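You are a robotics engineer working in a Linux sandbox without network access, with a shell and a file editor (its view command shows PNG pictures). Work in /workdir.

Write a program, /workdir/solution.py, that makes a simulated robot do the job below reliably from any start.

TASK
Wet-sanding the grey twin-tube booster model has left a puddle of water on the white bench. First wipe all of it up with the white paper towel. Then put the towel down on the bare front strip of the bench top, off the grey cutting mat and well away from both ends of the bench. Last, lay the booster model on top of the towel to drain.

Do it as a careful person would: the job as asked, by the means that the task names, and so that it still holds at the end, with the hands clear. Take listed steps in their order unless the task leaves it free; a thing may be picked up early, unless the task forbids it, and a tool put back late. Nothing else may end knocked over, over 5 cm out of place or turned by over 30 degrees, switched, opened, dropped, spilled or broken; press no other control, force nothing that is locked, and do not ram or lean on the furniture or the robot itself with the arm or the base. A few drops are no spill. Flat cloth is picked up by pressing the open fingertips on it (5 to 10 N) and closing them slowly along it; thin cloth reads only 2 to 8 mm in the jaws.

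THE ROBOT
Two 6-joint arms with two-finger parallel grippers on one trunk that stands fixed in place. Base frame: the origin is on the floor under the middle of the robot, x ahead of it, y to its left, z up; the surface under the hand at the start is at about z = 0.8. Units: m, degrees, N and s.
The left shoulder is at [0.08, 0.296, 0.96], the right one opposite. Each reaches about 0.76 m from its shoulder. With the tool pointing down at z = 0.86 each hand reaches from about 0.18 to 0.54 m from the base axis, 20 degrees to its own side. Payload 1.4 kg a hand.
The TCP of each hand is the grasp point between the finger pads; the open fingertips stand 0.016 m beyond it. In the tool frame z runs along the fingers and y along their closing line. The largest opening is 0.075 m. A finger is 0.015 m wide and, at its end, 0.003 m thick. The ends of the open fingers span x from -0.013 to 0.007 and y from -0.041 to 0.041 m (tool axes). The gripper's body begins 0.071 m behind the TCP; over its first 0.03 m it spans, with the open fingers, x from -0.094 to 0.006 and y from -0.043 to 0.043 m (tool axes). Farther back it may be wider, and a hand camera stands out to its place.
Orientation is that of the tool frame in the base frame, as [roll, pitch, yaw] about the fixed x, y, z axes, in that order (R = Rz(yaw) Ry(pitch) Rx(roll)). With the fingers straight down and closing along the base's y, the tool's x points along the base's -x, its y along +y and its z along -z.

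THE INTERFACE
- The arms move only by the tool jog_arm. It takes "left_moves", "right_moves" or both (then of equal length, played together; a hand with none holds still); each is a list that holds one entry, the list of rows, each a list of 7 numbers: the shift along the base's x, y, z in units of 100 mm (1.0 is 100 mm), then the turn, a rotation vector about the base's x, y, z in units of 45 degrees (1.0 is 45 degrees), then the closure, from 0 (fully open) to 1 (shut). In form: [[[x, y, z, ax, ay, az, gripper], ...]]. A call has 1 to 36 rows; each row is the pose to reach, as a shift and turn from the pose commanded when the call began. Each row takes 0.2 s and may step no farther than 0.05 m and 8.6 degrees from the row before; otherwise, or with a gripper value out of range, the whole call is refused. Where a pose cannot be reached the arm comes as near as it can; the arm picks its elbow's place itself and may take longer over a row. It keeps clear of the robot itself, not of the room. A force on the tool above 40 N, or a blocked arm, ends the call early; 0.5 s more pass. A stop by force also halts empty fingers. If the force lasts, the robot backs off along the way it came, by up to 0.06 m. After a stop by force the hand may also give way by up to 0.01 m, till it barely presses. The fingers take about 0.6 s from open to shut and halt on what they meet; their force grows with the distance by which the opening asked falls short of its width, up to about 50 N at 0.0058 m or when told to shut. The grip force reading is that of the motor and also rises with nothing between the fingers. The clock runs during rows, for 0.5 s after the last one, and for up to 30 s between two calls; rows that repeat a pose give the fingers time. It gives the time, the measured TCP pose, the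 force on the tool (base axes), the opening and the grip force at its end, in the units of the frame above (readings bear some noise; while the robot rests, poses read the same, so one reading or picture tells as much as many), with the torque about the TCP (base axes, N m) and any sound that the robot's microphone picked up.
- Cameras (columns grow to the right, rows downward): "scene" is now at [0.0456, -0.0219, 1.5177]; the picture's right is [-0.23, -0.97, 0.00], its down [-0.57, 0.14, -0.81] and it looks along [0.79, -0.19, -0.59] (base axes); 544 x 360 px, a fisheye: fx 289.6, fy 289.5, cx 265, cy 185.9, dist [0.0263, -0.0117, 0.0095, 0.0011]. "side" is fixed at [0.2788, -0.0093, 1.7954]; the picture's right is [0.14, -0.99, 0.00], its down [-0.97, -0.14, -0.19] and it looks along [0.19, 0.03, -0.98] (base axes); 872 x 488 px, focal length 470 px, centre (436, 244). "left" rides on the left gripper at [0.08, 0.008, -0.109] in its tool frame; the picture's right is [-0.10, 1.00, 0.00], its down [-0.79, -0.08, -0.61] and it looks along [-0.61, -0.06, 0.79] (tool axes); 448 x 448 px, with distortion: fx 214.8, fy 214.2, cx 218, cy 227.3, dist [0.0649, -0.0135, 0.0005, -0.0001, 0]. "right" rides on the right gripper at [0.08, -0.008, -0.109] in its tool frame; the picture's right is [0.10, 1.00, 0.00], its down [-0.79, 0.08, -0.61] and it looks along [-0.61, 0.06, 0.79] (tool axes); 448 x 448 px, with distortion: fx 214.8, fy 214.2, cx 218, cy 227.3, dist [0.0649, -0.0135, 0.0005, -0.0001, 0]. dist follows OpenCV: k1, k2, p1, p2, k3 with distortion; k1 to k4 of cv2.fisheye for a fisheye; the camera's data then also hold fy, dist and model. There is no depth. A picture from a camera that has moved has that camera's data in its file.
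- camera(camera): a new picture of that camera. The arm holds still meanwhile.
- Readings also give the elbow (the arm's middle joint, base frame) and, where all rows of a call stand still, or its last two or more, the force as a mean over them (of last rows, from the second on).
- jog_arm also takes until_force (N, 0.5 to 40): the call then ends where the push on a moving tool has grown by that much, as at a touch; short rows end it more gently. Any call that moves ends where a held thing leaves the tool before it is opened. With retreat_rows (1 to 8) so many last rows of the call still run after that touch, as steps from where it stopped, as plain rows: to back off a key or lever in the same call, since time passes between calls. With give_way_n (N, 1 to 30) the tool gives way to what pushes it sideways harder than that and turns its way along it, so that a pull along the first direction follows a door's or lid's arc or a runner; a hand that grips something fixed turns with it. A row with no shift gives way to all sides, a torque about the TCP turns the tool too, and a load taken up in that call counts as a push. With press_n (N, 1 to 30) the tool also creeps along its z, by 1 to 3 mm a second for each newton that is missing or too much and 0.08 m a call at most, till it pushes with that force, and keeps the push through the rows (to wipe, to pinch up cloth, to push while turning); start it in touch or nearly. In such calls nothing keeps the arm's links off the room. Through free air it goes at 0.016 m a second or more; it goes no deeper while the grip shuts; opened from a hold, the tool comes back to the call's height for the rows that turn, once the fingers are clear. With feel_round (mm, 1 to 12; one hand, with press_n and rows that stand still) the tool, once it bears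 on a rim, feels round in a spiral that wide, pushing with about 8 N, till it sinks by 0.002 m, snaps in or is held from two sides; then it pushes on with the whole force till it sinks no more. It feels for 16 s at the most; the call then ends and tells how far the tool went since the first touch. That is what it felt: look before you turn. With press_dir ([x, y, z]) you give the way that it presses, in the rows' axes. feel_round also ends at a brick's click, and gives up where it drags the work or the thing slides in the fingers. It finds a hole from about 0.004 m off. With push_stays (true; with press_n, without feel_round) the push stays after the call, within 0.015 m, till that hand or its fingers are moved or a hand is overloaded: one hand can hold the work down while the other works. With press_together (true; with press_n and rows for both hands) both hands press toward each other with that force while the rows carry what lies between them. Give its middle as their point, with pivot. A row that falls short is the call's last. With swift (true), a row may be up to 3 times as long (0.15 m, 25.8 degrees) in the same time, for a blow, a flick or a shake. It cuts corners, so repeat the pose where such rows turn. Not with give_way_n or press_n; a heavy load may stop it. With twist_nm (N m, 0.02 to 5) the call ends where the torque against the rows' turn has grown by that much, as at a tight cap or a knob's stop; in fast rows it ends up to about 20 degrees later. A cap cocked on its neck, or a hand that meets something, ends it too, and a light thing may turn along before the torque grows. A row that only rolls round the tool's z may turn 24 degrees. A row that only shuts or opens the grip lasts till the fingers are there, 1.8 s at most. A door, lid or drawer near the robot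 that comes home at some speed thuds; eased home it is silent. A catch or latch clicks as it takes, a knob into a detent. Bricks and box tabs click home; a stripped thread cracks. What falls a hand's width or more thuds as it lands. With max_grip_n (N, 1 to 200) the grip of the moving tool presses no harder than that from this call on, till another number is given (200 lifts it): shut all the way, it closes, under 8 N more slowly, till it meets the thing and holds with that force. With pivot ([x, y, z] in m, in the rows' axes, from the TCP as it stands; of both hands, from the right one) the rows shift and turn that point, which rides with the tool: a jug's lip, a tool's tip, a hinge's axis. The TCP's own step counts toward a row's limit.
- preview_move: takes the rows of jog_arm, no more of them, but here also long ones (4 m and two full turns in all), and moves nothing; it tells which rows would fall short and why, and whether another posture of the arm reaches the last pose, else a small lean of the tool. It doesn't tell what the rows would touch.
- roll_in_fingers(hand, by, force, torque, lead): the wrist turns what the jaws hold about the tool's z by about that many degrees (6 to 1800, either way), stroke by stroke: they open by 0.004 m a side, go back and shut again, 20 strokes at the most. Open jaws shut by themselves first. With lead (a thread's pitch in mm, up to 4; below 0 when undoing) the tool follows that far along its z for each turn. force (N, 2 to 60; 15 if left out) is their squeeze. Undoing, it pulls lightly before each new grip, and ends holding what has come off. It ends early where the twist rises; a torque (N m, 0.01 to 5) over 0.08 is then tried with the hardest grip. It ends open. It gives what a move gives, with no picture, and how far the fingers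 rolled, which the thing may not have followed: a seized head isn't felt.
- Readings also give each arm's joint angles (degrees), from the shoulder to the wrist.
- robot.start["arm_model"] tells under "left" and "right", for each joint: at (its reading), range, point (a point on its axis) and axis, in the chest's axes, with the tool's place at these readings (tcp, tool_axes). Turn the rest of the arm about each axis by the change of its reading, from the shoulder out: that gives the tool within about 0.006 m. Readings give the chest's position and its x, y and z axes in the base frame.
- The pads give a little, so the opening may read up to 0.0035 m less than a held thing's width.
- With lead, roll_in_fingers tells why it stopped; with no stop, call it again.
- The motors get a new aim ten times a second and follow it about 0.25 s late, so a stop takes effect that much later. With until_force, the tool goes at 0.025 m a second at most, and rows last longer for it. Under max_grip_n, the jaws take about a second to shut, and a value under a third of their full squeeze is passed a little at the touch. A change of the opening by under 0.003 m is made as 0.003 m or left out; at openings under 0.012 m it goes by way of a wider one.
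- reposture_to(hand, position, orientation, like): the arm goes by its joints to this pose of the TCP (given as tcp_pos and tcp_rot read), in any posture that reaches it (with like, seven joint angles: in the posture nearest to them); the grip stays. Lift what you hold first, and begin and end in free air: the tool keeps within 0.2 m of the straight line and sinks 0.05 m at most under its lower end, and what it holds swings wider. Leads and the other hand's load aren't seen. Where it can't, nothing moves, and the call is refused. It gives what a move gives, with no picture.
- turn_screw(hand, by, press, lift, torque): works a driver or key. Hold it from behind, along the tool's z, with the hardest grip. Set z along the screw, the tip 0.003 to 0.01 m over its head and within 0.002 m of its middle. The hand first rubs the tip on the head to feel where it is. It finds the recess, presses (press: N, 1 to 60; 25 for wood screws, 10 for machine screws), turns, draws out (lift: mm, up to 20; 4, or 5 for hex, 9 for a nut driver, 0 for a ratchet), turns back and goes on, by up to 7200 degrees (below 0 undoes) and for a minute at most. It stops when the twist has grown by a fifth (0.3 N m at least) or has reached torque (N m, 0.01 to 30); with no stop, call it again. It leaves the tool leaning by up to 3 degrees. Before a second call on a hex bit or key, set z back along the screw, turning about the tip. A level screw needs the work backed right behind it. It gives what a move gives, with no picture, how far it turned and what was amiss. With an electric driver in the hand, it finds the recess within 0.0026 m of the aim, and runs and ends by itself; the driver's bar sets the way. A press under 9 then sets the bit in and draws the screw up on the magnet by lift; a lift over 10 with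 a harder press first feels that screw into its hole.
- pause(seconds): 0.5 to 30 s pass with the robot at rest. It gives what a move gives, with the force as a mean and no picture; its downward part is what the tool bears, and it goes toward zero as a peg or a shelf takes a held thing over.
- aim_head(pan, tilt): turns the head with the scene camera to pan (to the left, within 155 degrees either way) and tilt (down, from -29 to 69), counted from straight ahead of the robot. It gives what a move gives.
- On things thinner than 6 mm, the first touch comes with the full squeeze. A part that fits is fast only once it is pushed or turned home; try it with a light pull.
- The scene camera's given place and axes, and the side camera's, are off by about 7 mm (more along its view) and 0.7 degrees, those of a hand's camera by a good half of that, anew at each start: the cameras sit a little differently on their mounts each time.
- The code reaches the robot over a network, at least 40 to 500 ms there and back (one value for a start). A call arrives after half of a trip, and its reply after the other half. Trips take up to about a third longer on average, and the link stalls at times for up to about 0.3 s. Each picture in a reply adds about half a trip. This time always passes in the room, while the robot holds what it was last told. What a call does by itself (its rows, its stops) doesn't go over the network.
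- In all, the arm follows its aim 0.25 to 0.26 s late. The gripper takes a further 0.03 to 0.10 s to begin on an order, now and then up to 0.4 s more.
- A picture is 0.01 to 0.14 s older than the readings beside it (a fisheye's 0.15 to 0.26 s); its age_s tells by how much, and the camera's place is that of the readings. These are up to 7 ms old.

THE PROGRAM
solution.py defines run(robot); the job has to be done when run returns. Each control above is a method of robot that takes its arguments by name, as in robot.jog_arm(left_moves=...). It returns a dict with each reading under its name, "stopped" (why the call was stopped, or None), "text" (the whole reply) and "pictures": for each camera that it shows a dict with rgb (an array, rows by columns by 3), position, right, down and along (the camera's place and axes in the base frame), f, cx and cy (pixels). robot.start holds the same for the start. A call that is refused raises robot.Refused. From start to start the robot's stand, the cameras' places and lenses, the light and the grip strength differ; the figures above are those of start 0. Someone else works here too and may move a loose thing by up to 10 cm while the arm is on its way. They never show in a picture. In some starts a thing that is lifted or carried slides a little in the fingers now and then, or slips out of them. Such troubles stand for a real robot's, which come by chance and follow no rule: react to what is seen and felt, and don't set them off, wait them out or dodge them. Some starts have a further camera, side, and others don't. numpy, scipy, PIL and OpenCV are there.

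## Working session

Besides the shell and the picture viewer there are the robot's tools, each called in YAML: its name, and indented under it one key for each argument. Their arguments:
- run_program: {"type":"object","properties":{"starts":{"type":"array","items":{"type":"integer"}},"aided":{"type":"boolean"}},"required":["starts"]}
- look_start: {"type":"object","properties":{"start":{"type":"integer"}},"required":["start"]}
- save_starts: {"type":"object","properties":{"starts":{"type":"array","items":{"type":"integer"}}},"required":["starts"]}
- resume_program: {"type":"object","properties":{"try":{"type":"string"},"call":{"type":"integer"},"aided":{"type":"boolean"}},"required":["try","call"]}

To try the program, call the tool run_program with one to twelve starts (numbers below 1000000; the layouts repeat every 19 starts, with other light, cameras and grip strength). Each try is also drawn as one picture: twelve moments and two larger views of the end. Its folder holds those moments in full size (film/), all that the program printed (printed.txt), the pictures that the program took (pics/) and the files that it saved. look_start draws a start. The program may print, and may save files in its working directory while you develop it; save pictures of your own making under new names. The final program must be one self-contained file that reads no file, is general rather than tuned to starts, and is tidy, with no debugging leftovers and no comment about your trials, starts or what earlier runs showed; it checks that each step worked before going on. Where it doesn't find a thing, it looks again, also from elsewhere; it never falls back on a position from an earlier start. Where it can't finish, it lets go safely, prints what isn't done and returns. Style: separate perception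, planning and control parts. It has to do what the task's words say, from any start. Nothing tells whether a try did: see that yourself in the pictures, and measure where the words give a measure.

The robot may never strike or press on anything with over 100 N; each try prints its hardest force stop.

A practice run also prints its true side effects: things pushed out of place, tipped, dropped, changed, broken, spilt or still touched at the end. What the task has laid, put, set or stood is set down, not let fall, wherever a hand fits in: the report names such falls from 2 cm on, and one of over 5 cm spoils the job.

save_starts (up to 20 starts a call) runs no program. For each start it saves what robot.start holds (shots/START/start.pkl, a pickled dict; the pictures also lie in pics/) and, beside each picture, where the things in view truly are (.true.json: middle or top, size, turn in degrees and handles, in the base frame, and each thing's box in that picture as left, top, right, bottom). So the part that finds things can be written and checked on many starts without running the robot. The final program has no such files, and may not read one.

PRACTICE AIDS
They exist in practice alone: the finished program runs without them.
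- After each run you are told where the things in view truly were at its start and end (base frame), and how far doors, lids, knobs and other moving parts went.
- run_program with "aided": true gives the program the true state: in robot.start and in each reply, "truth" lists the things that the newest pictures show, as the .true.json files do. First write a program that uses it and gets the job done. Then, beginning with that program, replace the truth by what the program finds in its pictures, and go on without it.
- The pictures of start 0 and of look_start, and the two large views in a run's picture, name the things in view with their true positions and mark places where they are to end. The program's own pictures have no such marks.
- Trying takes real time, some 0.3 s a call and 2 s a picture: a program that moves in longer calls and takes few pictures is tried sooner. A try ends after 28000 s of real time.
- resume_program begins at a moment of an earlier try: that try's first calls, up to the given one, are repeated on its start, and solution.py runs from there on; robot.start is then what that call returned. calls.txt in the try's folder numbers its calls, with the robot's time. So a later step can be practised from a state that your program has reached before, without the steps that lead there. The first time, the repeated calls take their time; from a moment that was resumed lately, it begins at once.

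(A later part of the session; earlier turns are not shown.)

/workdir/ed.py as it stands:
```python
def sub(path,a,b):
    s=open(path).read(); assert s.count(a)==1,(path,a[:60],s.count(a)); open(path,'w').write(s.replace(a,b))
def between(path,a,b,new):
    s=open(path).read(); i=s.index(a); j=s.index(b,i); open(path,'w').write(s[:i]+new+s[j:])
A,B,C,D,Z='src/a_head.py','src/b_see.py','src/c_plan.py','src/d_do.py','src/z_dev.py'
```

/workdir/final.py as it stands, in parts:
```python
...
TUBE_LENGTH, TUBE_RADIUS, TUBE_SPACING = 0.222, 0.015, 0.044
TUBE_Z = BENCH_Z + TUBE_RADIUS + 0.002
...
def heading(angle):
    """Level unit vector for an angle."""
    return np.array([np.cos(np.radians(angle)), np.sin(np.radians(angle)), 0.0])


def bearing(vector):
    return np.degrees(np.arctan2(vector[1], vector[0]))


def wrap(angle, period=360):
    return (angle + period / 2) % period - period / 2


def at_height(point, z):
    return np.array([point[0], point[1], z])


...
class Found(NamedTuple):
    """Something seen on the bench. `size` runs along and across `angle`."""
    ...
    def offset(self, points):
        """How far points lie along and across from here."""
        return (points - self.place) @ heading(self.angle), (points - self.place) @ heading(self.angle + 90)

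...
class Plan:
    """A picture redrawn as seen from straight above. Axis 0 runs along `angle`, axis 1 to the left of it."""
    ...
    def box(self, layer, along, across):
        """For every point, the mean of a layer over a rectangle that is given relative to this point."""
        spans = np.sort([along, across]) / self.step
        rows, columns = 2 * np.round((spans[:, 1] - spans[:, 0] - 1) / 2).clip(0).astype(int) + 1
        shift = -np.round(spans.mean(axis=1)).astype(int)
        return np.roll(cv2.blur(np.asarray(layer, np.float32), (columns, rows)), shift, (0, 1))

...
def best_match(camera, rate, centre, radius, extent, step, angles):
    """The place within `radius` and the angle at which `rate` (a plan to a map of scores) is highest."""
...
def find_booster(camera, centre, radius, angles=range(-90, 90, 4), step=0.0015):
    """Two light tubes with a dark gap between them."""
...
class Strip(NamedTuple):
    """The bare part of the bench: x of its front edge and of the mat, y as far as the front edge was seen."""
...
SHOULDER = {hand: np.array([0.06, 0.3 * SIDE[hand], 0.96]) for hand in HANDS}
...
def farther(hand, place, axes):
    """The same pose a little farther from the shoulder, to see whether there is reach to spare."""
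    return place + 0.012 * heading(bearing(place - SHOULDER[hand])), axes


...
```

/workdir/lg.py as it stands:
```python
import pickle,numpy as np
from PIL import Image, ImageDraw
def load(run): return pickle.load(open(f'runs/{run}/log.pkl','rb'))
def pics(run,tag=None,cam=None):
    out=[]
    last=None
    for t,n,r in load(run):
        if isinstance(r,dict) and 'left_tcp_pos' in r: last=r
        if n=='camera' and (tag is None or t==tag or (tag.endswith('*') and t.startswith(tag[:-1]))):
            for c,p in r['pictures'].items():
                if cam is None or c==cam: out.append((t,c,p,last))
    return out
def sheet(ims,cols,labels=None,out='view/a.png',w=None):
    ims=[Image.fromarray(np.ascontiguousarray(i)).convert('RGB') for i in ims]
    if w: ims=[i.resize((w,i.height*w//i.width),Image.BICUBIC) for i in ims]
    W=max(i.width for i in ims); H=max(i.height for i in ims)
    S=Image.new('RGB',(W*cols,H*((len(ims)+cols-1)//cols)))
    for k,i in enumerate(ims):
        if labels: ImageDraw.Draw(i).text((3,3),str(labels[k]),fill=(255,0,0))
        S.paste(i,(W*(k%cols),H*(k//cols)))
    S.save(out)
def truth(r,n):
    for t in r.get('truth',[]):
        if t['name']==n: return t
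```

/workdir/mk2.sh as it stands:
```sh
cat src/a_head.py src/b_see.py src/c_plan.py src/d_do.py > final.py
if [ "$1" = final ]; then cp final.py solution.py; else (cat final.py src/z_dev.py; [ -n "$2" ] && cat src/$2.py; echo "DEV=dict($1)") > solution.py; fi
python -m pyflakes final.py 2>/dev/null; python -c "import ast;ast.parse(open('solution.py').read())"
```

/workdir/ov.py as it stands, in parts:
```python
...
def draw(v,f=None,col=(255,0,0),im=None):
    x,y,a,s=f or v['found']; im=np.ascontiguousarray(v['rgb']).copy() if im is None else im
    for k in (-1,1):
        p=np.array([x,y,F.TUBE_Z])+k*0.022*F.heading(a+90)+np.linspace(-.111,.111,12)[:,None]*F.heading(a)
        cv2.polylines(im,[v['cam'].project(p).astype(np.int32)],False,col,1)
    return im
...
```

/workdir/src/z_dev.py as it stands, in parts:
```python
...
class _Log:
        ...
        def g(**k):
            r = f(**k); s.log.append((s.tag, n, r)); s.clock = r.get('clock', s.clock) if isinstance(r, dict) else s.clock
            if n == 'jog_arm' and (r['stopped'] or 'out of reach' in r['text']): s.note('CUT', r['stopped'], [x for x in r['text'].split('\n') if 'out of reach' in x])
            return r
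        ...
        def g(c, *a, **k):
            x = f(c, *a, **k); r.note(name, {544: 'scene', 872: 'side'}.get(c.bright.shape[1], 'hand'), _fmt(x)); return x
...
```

```bash
cd /workdir && grep -h mounts runs/04*/notes.txt runs/03[5-9]*/notes.txt | sed 's/.*mounts//; s/array//g' | sort -u | head -50; cat > ev8.py <<'E'
import pickle,sys
from ov import *
V=[v for v in pickle.load(open('/tmp/gv.pkl','rb'))]
V=[v for v in V if not v['run'].startswith('039') or v['i']<75]
def feats(cam,centre,angle):
    plan=F.Plan(cam,centre,(0.15,0.04),0.001,angle); half,tube=0.111,0.022
    def strip(layer,m,w): return plan.box(layer,(-0.005,0.005),(m-w,m+w))
    gap=strip(plan.bright,0,0.004)[39:-39,40]; a=strip(plan.bright,tube,0.009)[39:-39,40]; b=strip(plan.bright,-tube,0.009)[39:-39,40]
    seen=(strip(plan.usable,0,tube+0.009)>0.99)[39:-39,40]
    rough=abs(np.gradient(plan.bright,axis=0)); ra=strip(rough,tube,0.009)[39:-39,40]; rb=strip(rough,-tube,0.009)[39:-39,40]
    white=np.percentile(cam.bright,90)
    return [np.median(x[seen]) for x in (np.minimum(a,b)-gap,abs(a-b),np.minimum(a,b)-white,np.maximum(ra,rb)*100)]+[seen.mean()]
if __name__=='__main__':
  for v in V:
    x,y,a,s=v['found']
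    print(v['run'],v['i'],v['k'],v['ok'],s,np.round(feats(v['cam'],np.array([x,y,F.TUBE_Z]),a),2))
E
python ev8.py
```

```text
 {'left': ([ 0., -0., -0.]), 'right': ([2., 3., 1.])}
 {'left': ([ 0., -2.,  0.]), 'right': ([ 1., -1.,  1.])}
 {'left': ([ 1., -2.,  1.]), 'right': ([-0., -5.,  0.])}
 {'left': ([ 1., -2.,  1.]), 'right': ([-0., -5., -0.])}
 {'left': ([ 1., -3.,  1.]), 'right': ([ 0., -4.,  1.])}
 {'left': ([ 2., -1.,  2.]), 'right': ([-1., -4., -1.])}
 {'left': ([ 2., -2.,  1.]), 'right': ([0., 1., 0.])}
 {'left': ([ 2., -3.,  1.]), 'right': ([3., 0., 2.])}
 {'left': ([ 3., -1.,  3.]), 'right': ([3., 1., 2.])}
 {'left': ([ 6., -1.,  4.]), 'right': ([-2.,  0., -2.])}
 {'left': ([-0.,  0., -0.]), 'right': ([ 0., -5.,  0.])}
 {'left': ([-0., -0., -0.]), 'right': ([ 0., -4.,  1.])}
 {'left': ([-1.,  1., -0.]), 'right': ([1., 2., 0.])}
 {'left': ([-1.,  3., -1.]), 'right': ([-2., -1., -1.])}
 {'left': ([-1., -0., -1.]), 'right': ([2., 3., 2.])}
 {'left': ([-1., -2., -1.]), 'right': ([ 0., -1.,  0.])}
 {'left': ([-1., -3., -1.]), 'right': ([-1., -2., -1.])}
 {'left': ([-2.,  3., -2.]), 'right': ([1., 1., 0.])}
 {'left': ([-2., -1., -1.]), 'right': ([5., 4., 4.])}
 {'left': ([-3., -0., -2.]), 'right': ([ 1., -2.,  1.])}
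 {'left': ([0., 1., 0.]), 'right': ([0., 0., 0.])}
 {'left': ([0., 2., 0.]), 'right': ([4., 3., 3.])}
 {'left': ([1., 2., 1.]), 'right': ([5., 3., 4.])}
 {'left': ([2., 2., 2.]), 'right': ([-0.,  2., -0.])}
 {'left': ([3., 0., 2.]), 'right': ([2., 0., 2.])}
 {'left': ([3., 1., 2.]), 'right': ([ 1., -1.,  1.])}
 {'left': ([3., 4., 3.]), 'right': ([ 3., -2.,  2.])}
 {'left': ([5., 0., 4.]), 'right': ([1., 2., 1.])}
036_start34 63 0 True 0.991 [ 1.3   0.02 -0.11  0.46  0.63]
036_start34 65 1 True 0.915 [ 1.34  0.02 -0.12  0.83  0.46]
037_start35 60 0 False 0.99 [ 1.29  0.06 -0.08  0.53  0.7 ]
037_start35 62 1 False 0.986 [ 1.45  0.12 -0.21  0.8   0.49]
037_start35 74 0 True 0.986 [ 1.01  0.13 -0.19  0.54  0.69]
037_start35 76 1 True 0.986 [ 1.05  0.14 -0.19  0.81  0.52]
037_start36 73 0 True 0.978 [ 1.16  0.06 -0.15  0.68  0.6 ]
037_start36 75 1 True 0.923 [ 1.18  0.06 -0.15  0.83  0.48]
037_start37 66 0 True 0.989 [ 1.29  0.04 -0.12  0.6   0.63]
037_start37 68 1 True 0.975 [ 1.32  0.05 -0.14  0.94  0.49]
037_start38 66 0 True 0.99 [ 1.31  0.08 -0.09  0.5   0.65]
037_start38 68 1 True 0.96 [ 1.37  0.09 -0.12  0.81  0.48]
037_start39 61 0 True 0.99 [ 1.32  0.02 -0.09  0.45  0.69]
037_start39 63 1 True 0.991 [ 1.34  0.04 -0.1   0.76  0.5 ]
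037_start40 71 0 True 0.99 [ 1.28  0.03 -0.07  0.42  0.63]
037_start40 73 1 True 0.934 [ 1.36  0.05 -0.1   0.6   0.47]
037_start40 86 0 True 0.987 [ 1.2   0.05 -0.11  0.42  0.65]
037_start40 88 1 True 0.947 [ 1.18  0.04 -0.13  0.66  0.47]
039_start35 62 0 False 0.989 [ 1.28  0.09 -0.09  0.52  0.75]
039_start35 64 1 False 0.992 [ 1.4   0.11 -0.18  0.86  0.52]
039_start35 66 2 False 0.738 [ 1.15  0.18 -0.2   0.86  0.37]
039_start35 74 0 False 0.99 [ 1.26  0.09 -0.08  0.51  0.75]
039_start41 62 0 False 0.99 [ 1.24  0.01 -0.05  0.52  0.7 ]
039_start41 64 1 False 0.993 [ 1.36  0.03 -0.09  0.7   0.5 ]
039_start41 66 2 False 0.7 [ 1.3   0.07 -0.12  0.93  0.35]
039_start41 74 0 False 0.99 [ 1.25  0.01 -0.06  0.51  0.71]
039_start42 62 0 False 0.974 [ 1.07  0.03 -0.05  0.51  0.69]
039_start42 64 1 False 0.988 [ 1.17  0.01 -0.03  0.65  0.52]
039_start42 66 2 False 0.691 [ 1.22  0.02 -0.12  1.35  0.35]
039_start42 74 0 False 0.978 [ 1.11  0.03 -0.07  0.51  0.67]
039_start43 60 0 False 0.991 [ 1.3   0.02 -0.08  0.56  0.74]
039_start43 62 1 False 0.993 [ 1.34  0.05 -0.09  0.78  0.54]
039_start43 64 2 False 0.725 [ 1.29  0.07 -0.15  1.02  0.36]
039_start43 72 0 False 0.992 [ 1.34  0.03 -0.09  0.6   0.74]
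039_start43 74 1 False 0.993 [ 1.35  0.06 -0.09  0.83  0.52]
040_start42 9 0 True 0.977 [ 1.01  0.03 -0.08  0.49  0.67]
040_start42 11 1 True 0.99 [ 1.31  0.01 -0.07  0.66  0.51]
040_start42 13 2 True 0.985 [ 1.24  0.01 -0.12  1.03  0.34]
040_start42 28 0 True 0.962 [ 0.81  0.12 -0.26  0.67  0.7 ]
040_start42 30 1 True 0.965 [ 0.82  0.05 -0.29  0.81  0.52]
040_start42 32 2 True 0.981 [ 1.01  0.1  -0.32  1.06  0.34]
041_start35 60 0 True 0.991 [ 1.33  0.1  -0.1   0.51  0.75]
041_start35 62 1 True 0.992 [ 1.46  0.13 -0.21  0.89  0.53]
041_start35 64 2 True 0.984 [ 1.31  0.23 -0.24  1.14  0.35]
041_start44 64 0 True 0.991 [ 1.33  0.01 -0.09  0.57  0.75]
041_start44 66 1 True 0.992 [ 1.29  0.02 -0.07  0.64  0.52]
041_start44 68 2 True 0.992 [ 1.39  0.05 -0.14  1.1   0.35]
041_start45 65 0 True 0.988 [ 1.29  0.02 -0.09  0.39  0.75]
041_start45 67 1 True 0.991 [ 1.32  0.03 -0.1   0.59  0.52]
041_start45 69 2 True 0.989 [ 1.21  0.06 -0.15  0.75  0.36]
041_start45 84 0 True 0.955 [ 0.76  0.03 -0.31  0.72  0.7 ]
041_start45 86 1 True 0.956 [ 0.74  0.06 -0.32  0.69  0.51]
041_start45 88 2 True 0.972 [ 0.93  0.09 -0.37  0.89  0.33]
041_start45 106 0 True 0.903 [ 0.78  0.05 -0.32  0.6   0.93]
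041_start45 108 1 True 0.946 [ 0.72  0.13 -0.44  0.77  0.57]
041_start45 110 2 True 0.99 [ 1.09  0.23 -0.51  1.08  0.33]
041_start46 70 0 True 0.991 [ 1.33  0.03 -0.1   0.47  0.77]
041_start46 72 1 True 0.992 [ 1.29  0.03 -0.07  0.64  0.53]
041_start46 74 2 True 0.991 [ 1.26  0.05 -0.11  0.96  0.35]
041_start46 87 0 True 0.992 [ 1.29  0.05 -0.17  0.52  0.74]
041_start46 89 1 True 0.995 [ 1.35  0.07 -0.19  0.72  0.52]
041_start46 91 2 True 0.993 [ 1.36  0.1  -0.18  0.91  0.34]
042_start42 9 0 True 0.973 [ 1.03  0.03 -0.06  0.48  0.67]
042_start42 11 1 True 0.988 [ 1.31  0.01 -0.07  0.71  0.52]
042_start42 13 2 True 0.983 [ 1.23  0.02 -0.11  1.12  0.34]
043_start106 70 0 True 0.973 [ 1.19  0.02 -0.09  0.53  0.68]
043_start106 72 1 True 0.983 [ 1.15  0.04 -0.11  0.75  0.5 ]
043_start106 74 2 True 0.981 [ 1.13  0.06 -0.13  1.25  0.33]
043_start126 64 0 True 0.989 [ 1.37  0.09 -0.19  0.37  0.74]
043_start126 66 1 True 0.985 [ 1.16  0.1  -0.14  0.57  0.54]
043_start126 68 2 True 0.984 [ 1.15  0.21 -0.28  1.17  0.3 ]
043_start144 57 0 True 0.988 [ 1.25  0.01 -0.07  0.39  0.72]
043_start144 59 1 True 0.99 [ 1.25  0.02 -0.07  0.45  0.52]
043_start144 61 2 True 0.988 [ 1.23  0.01 -0.1   1.03  0.34]
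043_start149 56 0 True 0.989 [ 1.28  0.05 -0.11  0.39  0.74]
043_start149 58 1 True 0.99 [ 1.41  0.07 -0.16  0.65  0.54]
043_start149 60 2 True 0.986 [ 1.23  0.1  -0.2   0.77  0.38]
043_start20 59 0 True 0.989 [ 1.34  0.03 -0.1   0.35  0.7 ]
043_start20 61 1 True 0.993 [ 1.41  0.05 -0.08  0.63  0.53]
043_start20 63 2 True 0.989 [ 1.27  0.05 -0.14  0.99  0.35]
043_start7 63 0 True 0.991 [ 1.34  0.02 -0.11  0.58  0.7 ]
043_start7 65 1 True 0.993 [ 1.35  0.04 -0.1   0.78  0.52]
043_start7 67 2 True 0.987 [ 1.21  0.07 -0.18  0.98  0.37]
044_start101 265 0 True 0.991 [ 1.34  0.02 -0.09  0.48  0.72]
044_start101 267 1 True 0.992 [ 1.31  0.03 -0.06  0.62  0.53]
044_start101 269 2 True 0.993 [ 1.39  0.03 -0.14  0.95  0.35]
044_start102 82 0 True 0.989 [ 1.28  0.05 -0.06  0.33  0.74]
044_start102 84 1 True 0.99 [ 1.3   0.08 -0.1   0.49  0.52]
044_start102 86 2 True 0.988 [ 1.27  0.1  -0.14  0.76  0.38]
044_start104 75 0 True 0.99 [ 1.39  0.01 -0.1   0.58  0.73]
044_start104 77 1 True 0.989 [ 1.37  0.01 -0.09  0.7   0.53]
044_start104 79 2 True 0.993 [ 1.45  0.01 -0.14  0.92  0.32]
044_start104 93 0 True 0.973 [ 0.91  0.03 -0.22  0.71  0.7 ]
044_start104 95 1 True 0.959 [ 0.79  0.06 -0.25  0.85  0.51]
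044_start104 97 2 True 0.969 [ 0.84  0.04 -0.26  1.27  0.32]
044_start105 71 0 False 0.832 [ 0.75  0.38 -0.6   2.94  0.71]
044_start105 73 1 False 0.774 [ 0.67  0.49 -0.63  3.85  0.5 ]
044_start105 75 2 False 0.739 [ 0.71  0.46 -0.6   5.5   0.33]
044_start105 83 0 True 0.991 [ 1.29  0.04 -0.11  0.51  0.71]
044_start105 85 1 True 0.992 [ 1.32  0.02 -0.09  0.66  0.52]
044_start105 87 2 True 0.99 [ 1.28  0.03 -0.16  1.    0.34]
045_start100 81 0 True 0.99 [ 1.31  0.06 -0.13  0.5   0.73]
045_start100 83 1 True 0.992 [ 1.37  0.09 -0.12  0.7   0.51]
045_start100 85 2 True 0.988 [ 1.32  0.13 -0.21  0.87  0.35]
045_start105 87 0 True 0.989 [ 1.25  0.04 -0.11  0.51  0.7 ]
045_start105 89 1 True 0.992 [ 1.36  0.03 -0.11  0.79  0.48]
045_start105 91 2 True 0.99 [ 1.24  0.03 -0.14  0.97  0.34]
045_start105 103 0 True 0.996 [ 1.43  0.02 -0.18  0.6   0.69]
045_start105 105 1 True 0.995 [ 1.41  0.01 -0.17  0.74  0.51]
045_start105 107 2 True 0.994 [ 1.5   0.02 -0.16  1.12  0.33]
045_start107 79 0 True 0.986 [ 1.1   0.02 -0.09  0.47  0.7 ]
045_start107 81 1 True 0.993 [ 1.25  0.04 -0.16  0.77  0.5 ]
045_start107 83 2 True 0.997 [ 1.28  0.18 -0.4   1.26  0.31]
046_start107 10 0 False 0.983 [ 1.05  0.03 -0.07  0.47  0.78]
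046_start107 13 1 False 0.992 [ 1.13  0.05 -0.19  0.63  0.51]
046_start107 16 2 False 0.949 [ 0.78  0.13 -0.21  1.08  0.35]
046_start107 21 3 False 0.976 [ 0.94  0.11 -0.14  0.85  0.38]
046_start107 34 0 False 0.979 [ 0.96  0.13 -0.16  0.56  0.62]
046_start107 37 1 False 0.958 [ 1.12  0.11 -0.6   4.23  0.47]
046_start107 40 2 False 0.991 [ 1.11  0.08 -0.66  4.07  0.36]
046_start107 45 3 False 0.997 [ 1.38  0.15 -0.7   4.34  0.34]
046_start107 58 0 False 0.977 [ 0.92  0.15 -0.18  0.59  0.65]
046_start107 61 1 False 0.95 [ 1.    0.1  -0.61  4.01  0.52]
046_start107 64 2 False 0.996 [ 1.24  0.05 -0.71  4.29  0.33]
046_start107 69 3 False 0.997 [ 1.28  0.1  -0.67  4.34  0.35]
046_start107 82 0 False 0.977 [ 0.92  0.15 -0.18  0.57  0.65]
046_start107 85 1 False 0.956 [ 1.11  0.1  -0.61  4.14  0.48]
046_start107 88 2 False 0.996 [ 1.27  0.15 -0.75  4.16  0.34]
046_start107 93 3 False 0.997 [ 1.31  0.09 -0.66  4.28  0.35]
046_start107 106 0 False 0.98 [ 0.94  0.13 -0.17  0.49  0.64]
046_start107 109 1 False 0.982 [ 0.92  0.04 -0.14  0.71  0.5 ]
046_start107 112 2 False 0.994 [ 1.27  0.08 -0.22  1.06  0.35]
046_start107 117 3 False 0.99 [ 1.21  0.16 -0.43  1.03  0.32]
046_start107 122 4 False 0.996 [ 1.26  0.09 -0.18  0.9   0.3 ]
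046_start107 135 0 False 0.98 [ 1.01  0.03 -0.08  0.45  0.78]
046_start107 138 1 False 0.99 [ 1.09  0.01 -0.15  0.66  0.53]
046_start107 141 2 False 0.955 [ 0.8   0.11 -0.19  0.98  0.35]
046_start107 146 3 False 0.984 [ 1.01  0.04 -0.12  1.06  0.39]
```

```bash
cd /workdir && python - <<'E'
from ed import *
between(B,'def find_booster(','class Strip(','''def find_booster(camera, centre, radius, angles=range(-90, 90, 4), step=0.0015):
    """Two light tubes with a dark gap between them. Unlike the mat with its grid, they are smooth."""
    half, tube = TUBE_LENGTH / 2, TUBE_SPACING / 2

    def rate(plan):
        def strip(layer, middle, width):
            return plan.box(layer, (-0.005, 0.005), (middle - width, middle + width))

        def length(layer, start=-half, end=half):
            return plan.box(layer, (start, end), (0, 0))
        tubes = np.minimum(strip(plan.bright, tube, 0.009), strip(plan.bright, -tube, 0.009))
        seen = strip(plan.usable, 0, tube + 0.009) > 0.99
        pattern = np.tanh((tubes - strip(plan.bright, 0, 0.004)) / 0.4) * seen
        grain = abs(plan.bright - length(plan.bright, -0.005, 0.005))
        rough = np.clip(np.maximum(strip(grain, tube, 0.009), strip(grain, -tube, 0.009)) / 0.03 - 1, 0, 0.5) * seen
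        beyond = sum(length(pattern.clip(0), sign * (half + 0.006), sign * (half + 0.026)) for sign in (1, -1))
        return length(pattern - rough) / length(seen).clip(0.3) - 0.15 * beyond
    found = best_match(camera, rate, at_height(centre, TUBE_Z), radius, (0.15, 0.04), step, angles)
    return found._replace(size=(TUBE_LENGTH, TUBE_SPACING + 2 * TUBE_RADIUS))


''')
E
sh mk2.sh final; cat > ev9.py <<'E'
import pickle,sys
from ov import *
V=pickle.load(open('/tmp/gv.pkl','rb'))
V=[v for v in V if not v['run'].startswith('039') or v['i']<70]
from multiprocessing import Pool
def one(v):
    x,y,a,s=v['found']; g=F.Found(np.array([x,y,F.TUBE_Z]),a)
    f=F.find_booster(v['cam'],g.place,0.06,a+np.arange(-12,13,4),0.001)
    off=f.offset(g.place)[1]
    return v['run'],v['i'],v['k'],s,round(f.score,2),round(off*1000),round(f.angle-a)
with Pool(2) as p: O=p.map(one,V)
for o in O:
    if o[4]<0.9 or abs(o[5])>2 or abs(o[6])>1: print(o)
print(len(O),np.percentile([o[4] for o in O],[0,5,25,50]))
E
time python ev9.py
```

```text
('037_start35', 76, 1, 0.986, 0.98, 2, 3)
('037_start36', 73, 0, 0.978, 0.99, -2, 4)
('037_start36', 75, 1, 0.923, 0.96, -2, -3)
('037_start37', 66, 0, 0.989, 0.99, 0, 8)
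('037_start38', 68, 1, 0.96, 0.99, -3, -2)
('037_start40', 88, 1, 0.947, 0.99, 3, 2)
('039_start35', 66, 2, 0.738, 0.98, -4, -2)
('039_start42', 62, 0, 0.974, 0.99, -2, 8)
('039_start42', 66, 2, 0.691, 0.95, -2, -3)
('039_start43', 64, 2, 0.725, 0.99, 6, 4)
('040_start42', 9, 0, 0.977, 0.99, 0, 9)
('040_start42', 11, 1, 0.99, 0.97, 3, 3)
('040_start42', 13, 2, 0.985, 0.95, 3, 2)
('041_start35', 62, 1, 0.992, 0.99, 3, 12)
('041_start35', 64, 2, 0.984, 0.98, 3, 2)
('041_start44', 68, 2, 0.992, 0.99, 8, 5)
('041_start45', 106, 0, 0.903, 0.89, 1, 1)
('041_start46', 74, 2, 0.991, 0.99, -5, -3)
('042_start42', 9, 0, 0.973, 0.99, -1, 9)
('042_start42', 13, 2, 0.983, 0.94, -3, -3)
('043_start106', 70, 0, 0.973, 0.98, -3, 4)
('043_start106', 74, 2, 0.981, 0.94, -6, -5)
('043_start126', 66, 1, 0.985, 0.99, 0, 6)
('043_start149', 60, 2, 0.986, 0.99, -3, -2)
('043_start20', 59, 0, 0.989, 0.98, -2, 10)
('043_start7', 65, 1, 0.993, 0.99, 2, 2)
('044_start102', 86, 2, 0.988, 0.99, -4, -2)
('044_start105', 71, 0, 0.832, 0.98, 47, 0)
('044_start105', 73, 1, 0.774, 0.98, 42, -3)
('044_start105', 75, 2, 0.739, 0.95, 34, -8)
('045_start105', 87, 0, 0.989, 0.98, -2, 7)
('045_start105', 103, 0, 0.996, 0.99, 4, 3)
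('045_start107', 81, 1, 0.993, 0.97, 0, -9)
('045_start107', 83, 2, 0.997, 0.95, 9, -3)
('046_start107', 13, 1, 0.992, 0.96, 0, -3)
('046_start107', 16, 2, 0.949, 0.87, 2, -3)
('046_start107', 21, 3, 0.976, 0.93, -1, -8)
('046_start107', 37, 1, 0.958, 0.93, 47, 6)
('046_start107', 40, 2, 0.991, 0.87, 57, 2)
('046_start107', 45, 3, 0.997, 0.92, 58, 7)
('046_start107', 61, 1, 0.95, 0.92, 51, 8)
('046_start107', 64, 2, 0.996, 0.88, 57, 2)
('046_start107', 69, 3, 0.997, 0.92, 55, 2)
('046_start107', 85, 1, 0.956, 0.93, 47, 8)
('046_start107', 88, 2, 0.996, 0.89, 58, -1)
('046_start107', 93, 3, 0.997, 0.93, 55, 5)
('046_start107', 109, 1, 0.982, 0.97, 5, -11)
('046_start107', 112, 2, 0.994, 0.96, -6, 1)
('046_start107', 117, 3, 0.99, 0.96, 0, -3)
('046_start107', 122, 4, 0.996, 0.97, 2, -4)
('046_start107', 138, 1, 0.99, 0.97, 1, -2)
('046_start107', 141, 2, 0.955, 0.88, -1, 1)
133 [0.87  0.916 0.96  0.99 ]
real	0m5.100s
user	0m7.146s
sys	0m2.306s
```

```bash
cd /workdir && python - <<'E'
from ed import *
between(B,'def find_booster(','class Strip(','''def tube_pattern(plan):
    """Where a dark gap runs along axis 0 between two light tubes which, unlike the mat with its grid, are smooth.

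    Returns the scores, and where all of this width is in view."""
    def strip(layer, middle, width):
        return plan.box(layer, (-0.005, 0.005), (middle - width, middle + width))

    def tubes(layer):
        return [strip(layer, side * TUBE_SPACING / 2, 0.009) for side in (1, -1)]
    contrast = np.minimum(*tubes(plan.bright)) - strip(plan.bright, 0, 0.004)
    grain = np.maximum(*tubes(abs(plan.bright - plan.box(plan.bright, (-0.005, 0.005), (0, 0)))))
    seen = strip(plan.usable, 0, TUBE_SPACING / 2 + 0.009) > 0.99
    return (np.tanh(contrast / 0.4) + 0.05 * contrast - np.clip(grain / 0.03 - 1, 0, 0.5)) * seen, seen


def find_booster(camera, centre, radius):
    """The pattern of the two tubes over their whole length and no farther."""
    half = TUBE_LENGTH / 2

    def rate(plan):
        pattern, _ = tube_pattern(plan)
        beyond = sum(plan.box(pattern.clip(0), (sign * (half + 0.006), sign * (half + 0.026)), (0, 0)) for sign in (1, -1))
        return plan.box(pattern, (-half, half), (0, 0)) - 0.15 * beyond
    found = best_match(camera, rate, at_height(centre, TUBE_Z), radius, (0.15, 0.04), 0.0015, range(-90, 90, 4))
    return found._replace(size=(TUBE_LENGTH, TUBE_SPACING + 2 * TUBE_RADIUS))


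def find_tubes(camera, booster, radius):
    """A close view of a part of the booster tells its direction and sideways place, but not its lengthwise one."""
    def rate(plan):
        pattern, seen = (plan.box(layer, (-0.08, 0.08), (0, 0)) for layer in tube_pattern(plan))
        return pattern / seen.clip(0.3) - (abs(booster.offset(plan.points)[0]) > 0.002)
    return best_match(camera, rate, booster.place, radius, (0.09, 0.04), 0.001, booster.angle + np.arange(-12, 13, 3))


''')
E
sh mk2.sh final; cat > ev9.py <<'E'
import pickle,sys
from ov import *
V=pickle.load(open('/tmp/gv.pkl','rb'))
V=[v for v in V if not v['run'].startswith('039') or v['i']<70]
from multiprocessing import Pool
def one(v):
    o=v['over']; O=F.Found(np.array([o[0],o[1],F.TUBE_Z]),o[2])
    outward=F.bearing(O.place-F.SHOULDER['left']); across=F.heading(outward+F.wrap(O.angle+90-outward,180))
    f=F.find_tubes(v['cam'],O,0.06); x,y,a,s=v['found']; old=F.Found(np.array([x,y,F.TUBE_Z]),a)
    old=F.Found(old.place+old.offset(O.place)[0]*F.heading(a),a)
    return v['run'],v['k'],' %+3.0f/%+3.0f°/%.2f'%(1000*(f.place-O.place)@across,F.wrap(f.angle-O.angle,180),f.score),' %+3.0f/%+3.0f°'%(1000*(old.place-O.place)@across,F.wrap(old.angle-O.angle,180))
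with Pool(2) as p: O=p.map(one,V)
rows=[]
for run,k,a,b in O:
    if k==0: rows.append([run,'',''])
    rows[-1][1]+=a; rows[-1][2]+=b
for r in rows: print('%-13s %-46s | %s'%tuple(r))
E
time python ev9.py
```

```text
036_start34     +0/ +1°/1.05  -0/ -2°/1.06                   |   +1/ +2°  +1/ -1°
037_start35    +10/ -2°/1.05  +4/ -3°/1.06                   |  +12/ -1°  +6/ -2°
037_start35    +13/ -6°/1.04  +3/ -6°/1.05                   |  +13/ -6°  +3/ -7°
037_start36     -3/ -2°/1.05  -2/ -5°/1.05                   |   -1/ +2°  +2/ +0°
037_start37     -5/ -2°/1.05  -3/ -4°/1.05                   |   -2/ +0°  -2/ -2°
037_start38     +7/ -1°/1.05  -0/ -4°/1.06                   |   +9/ +0°  +7/ +1°
037_start39     -1/ +0°/1.05  -2/ -3°/1.06                   |   +1/ +1°  +1/ -1°
037_start40    +12/ +0°/1.05  +7/ -3°/1.06                   |  +13/ +1°  +9/ -1°
037_start40    +13/ +1°/1.04 +13/ +2°/1.04                   |  +14/ +2° +12/ +1°
039_start35    +14/ -3°/1.05  +5/ -5°/1.06  +5/-10°/1.05     |  +14/ -3°  +8/ -3° +11/ -6°
039_start41     +9/ +2°/1.05  +4/ -1°/1.06  +2/ -4°/1.05     |  +10/ +3°  +7/ +1°  +5/ -2°
039_start42     +2/ -7°/1.04  +3/ -8°/1.05  +8/ -6°/1.04     |   +4/ -7°  +7/ -4° +11/ -3°
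039_start43     +2/ -3°/1.05  -0/ -6°/1.06  +2/ -5°/1.05     |   +4/ -2°  +3/ -3°  +3/ -4°
040_start42    +11/ -8°/1.04 +12/ -9°/1.05 +18/ -6°/1.04     |  +12/-10° +13/ -8° +19/ -6°
040_start42    +14/ -7°/1.01 +14/ -6°/1.01 +17/ -4°/1.03     |  +14/ -7° +15/ -5° +17/ -4°
041_start35    +11/ -3°/1.05  +5/ -3°/1.06  +4/-10°/1.05     |  +12/ -2°  +6/ -2°  +5/ -9°
041_start44     +7/ +1°/1.05  +6/ -1°/1.06  +4/ -5°/1.05     |   +8/ +2°  +9/ +1°  +7/ -3°
041_start45     +2/ +0°/1.04  +0/ -1°/1.05  -0/ -5°/1.05     |   +4/ +2°  +2/ +1°  +4/ -1°
041_start45     +7/ +1°/0.99  +7/ +3°/1.00  +9/ +2°/1.02     |   +7/ +1°  +7/ +3° +10/ +3°
041_start45    -15/ +0°/0.99 -15/ +0°/0.98 -15/ +1°/1.05     |  -16/ +1° -15/ +1° -14/ +0°
041_start46     +4/ +2°/1.05  +3/ +1°/1.06  +6/ -1°/1.06     |   +5/ +3°  +7/ +3°  +9/ +1°
041_start46     +1/ +2°/1.05  +0/ +1°/1.06  -3/ -2°/1.06     |   +3/ +3°  +1/ +1°  -1/ -1°
042_start42     +2/ -7°/1.04  +3/ -7°/1.05  +8/ -6°/1.04     |   +4/ -8°  +5/ -5° +11/ -3°
043_start106   -10/ -6°/1.05  -9/ -8°/1.05  -0/ -3°/1.03     |   -7/ -1°  -4/ -1°  +1/ -2°
043_start126   -24/ +4°/1.05 -25/ +4°/1.04 -29/ +2°/1.05     |  -24/ +4° -23/ +5° -28/ +2°
043_start144    -6/ -4°/1.05  -6/ -6°/1.05  -3/ -5°/1.05     |   -4/ -3°  -4/ -4°  +1/ -2°
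043_start149    +6/ -6°/1.05  +0/ -6°/1.05  -0/-11°/1.04     |   +8/ -5°  +2/ -5°  +4/ -7°
043_start20     -4/ -4°/1.05  -5/ -5°/1.06  -3/ -6°/1.05     |   -3/ -4°  -4/ -5°  -1/ -4°
043_start7      +1/ -4°/1.06  -1/ -6°/1.06  +2/ -7°/1.04     |   +4/ -2°  +2/ -4°  +6/ -3°
044_start101    -8/ +2°/1.05  -8/ +2°/1.05 -12/ -2°/1.06     |   -6/ +3°  -5/ +3° -10/ +0°
044_start102    +7/ +0°/1.05  +4/ -1°/1.05  +3/ -6°/1.06     |   +9/ +1°  +5/ +0°  +7/ -3°
044_start104    +4/ -2°/1.05  +4/ -2°/1.05  +6/ +2°/1.04     |   +6/ -3°  +7/ -3°  +5/ +4°
044_start104    -7/ -2°/1.02  -4/ -2°/1.00  +1/ +1°/1.01     |   -7/ -2°  -4/ -1°  +1/ +1°
044_start105    -2/ -2°/1.03  -1/ -3°/1.04  -2/ -7°/1.00     |  -49/ -1° -43/ +1° -38/ +4°
044_start105    +2/ +1°/1.05  +2/ -2°/1.06  -0/ -5°/1.05     |   +3/ +1°  +4/ +0°  +4/ -1°
045_start100    +5/ -4°/1.05  +3/ -6°/1.06  +1/ -8°/1.05     |   +5/ -3°  +5/ -5°  +3/ -6°
045_start105    -1/ -1°/1.05  -1/ -3°/1.06  -2/ -5°/1.05     |   +1/ +0°  -0/ -2°  +2/ -2°
045_start105    -2/ +0°/1.07  -1/ -2°/1.07  -3/ -4°/1.07     |   -2/ -1°  +0/ -1°  +0/ -2°
045_start107   +18/ +5°/1.04 +16/ +8°/1.05 +18/ +3°/1.02     |  +19/ +7° +14/+10° +13/+11°
046_start107    -2/+10°/0.97  -4/ +8°/1.05 +23/ -2°/0.94 +38/ -9°/0.97 |   +1/ +7°  -4/ +8° +11/+11° +32/ +0°
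046_start107   -24/ +7°/1.03  +2/ +9°/0.98  +6/ +6°/0.93  +2/ +9°/0.96 |  -23/ +7° -44/ +5° -49/ +8° -53/ +7°
046_start107   -27/ +7°/1.02 +12/+11°/0.98  +8/ +8°/0.92  +0/+13°/0.96 |  -27/ +8° -35/ +5° -50/+10° -52/ +8°
046_start107   -25/ +6°/1.02  +5/ +7°/0.99  +7/ +9°/0.93  -1/+12°/0.96 |  -25/ +7° -42/ +4° -51/ +8° -52/ +7°
046_start107   -19/ +6°/1.03  -0/ +7°/1.02  -3/ +8°/1.02  -0/ +6°/1.02 -28/ +9°/1.08 |  -19/ +7°  -1/+12°  +7/ +1°  -4/+11° -19/ +6°
046_start107    +0/+11°/0.98  -4/+10°/1.05 +11/+12°/0.91 +27/ +6°/0.96 |   +2/ +8°  -6/+13°  +9/+12° +27/ +7°
real	0m4.358s
user	0m6.095s
sys	0m1.661s
```

```bash
cd /workdir && python - <<'E'
import pickle
from ov import *
V=[v for v in pickle.load(open('/tmp/gv.pkl','rb')) if (v['run'],v['i']) in {('046_start107',122),('046_start107',117),('046_start107',16),('046_start107',40),('041_start35',64),('041_start35',62),('041_start35',60),('043_start149',60)}]
ims=[]
for v in V:
    o=v['over']; O=F.Found(np.array([o[0],o[1],F.TUBE_Z]),o[2]); f=F.find_tubes(v['cam'],O,0.06)
    ims.append(draw(v,(*f.place[:2],f.angle,0)))
sheet(ims,4,[f"{v['run']} {v['i']}" for v in V],w=448)
E
```

```text
(no output)
```

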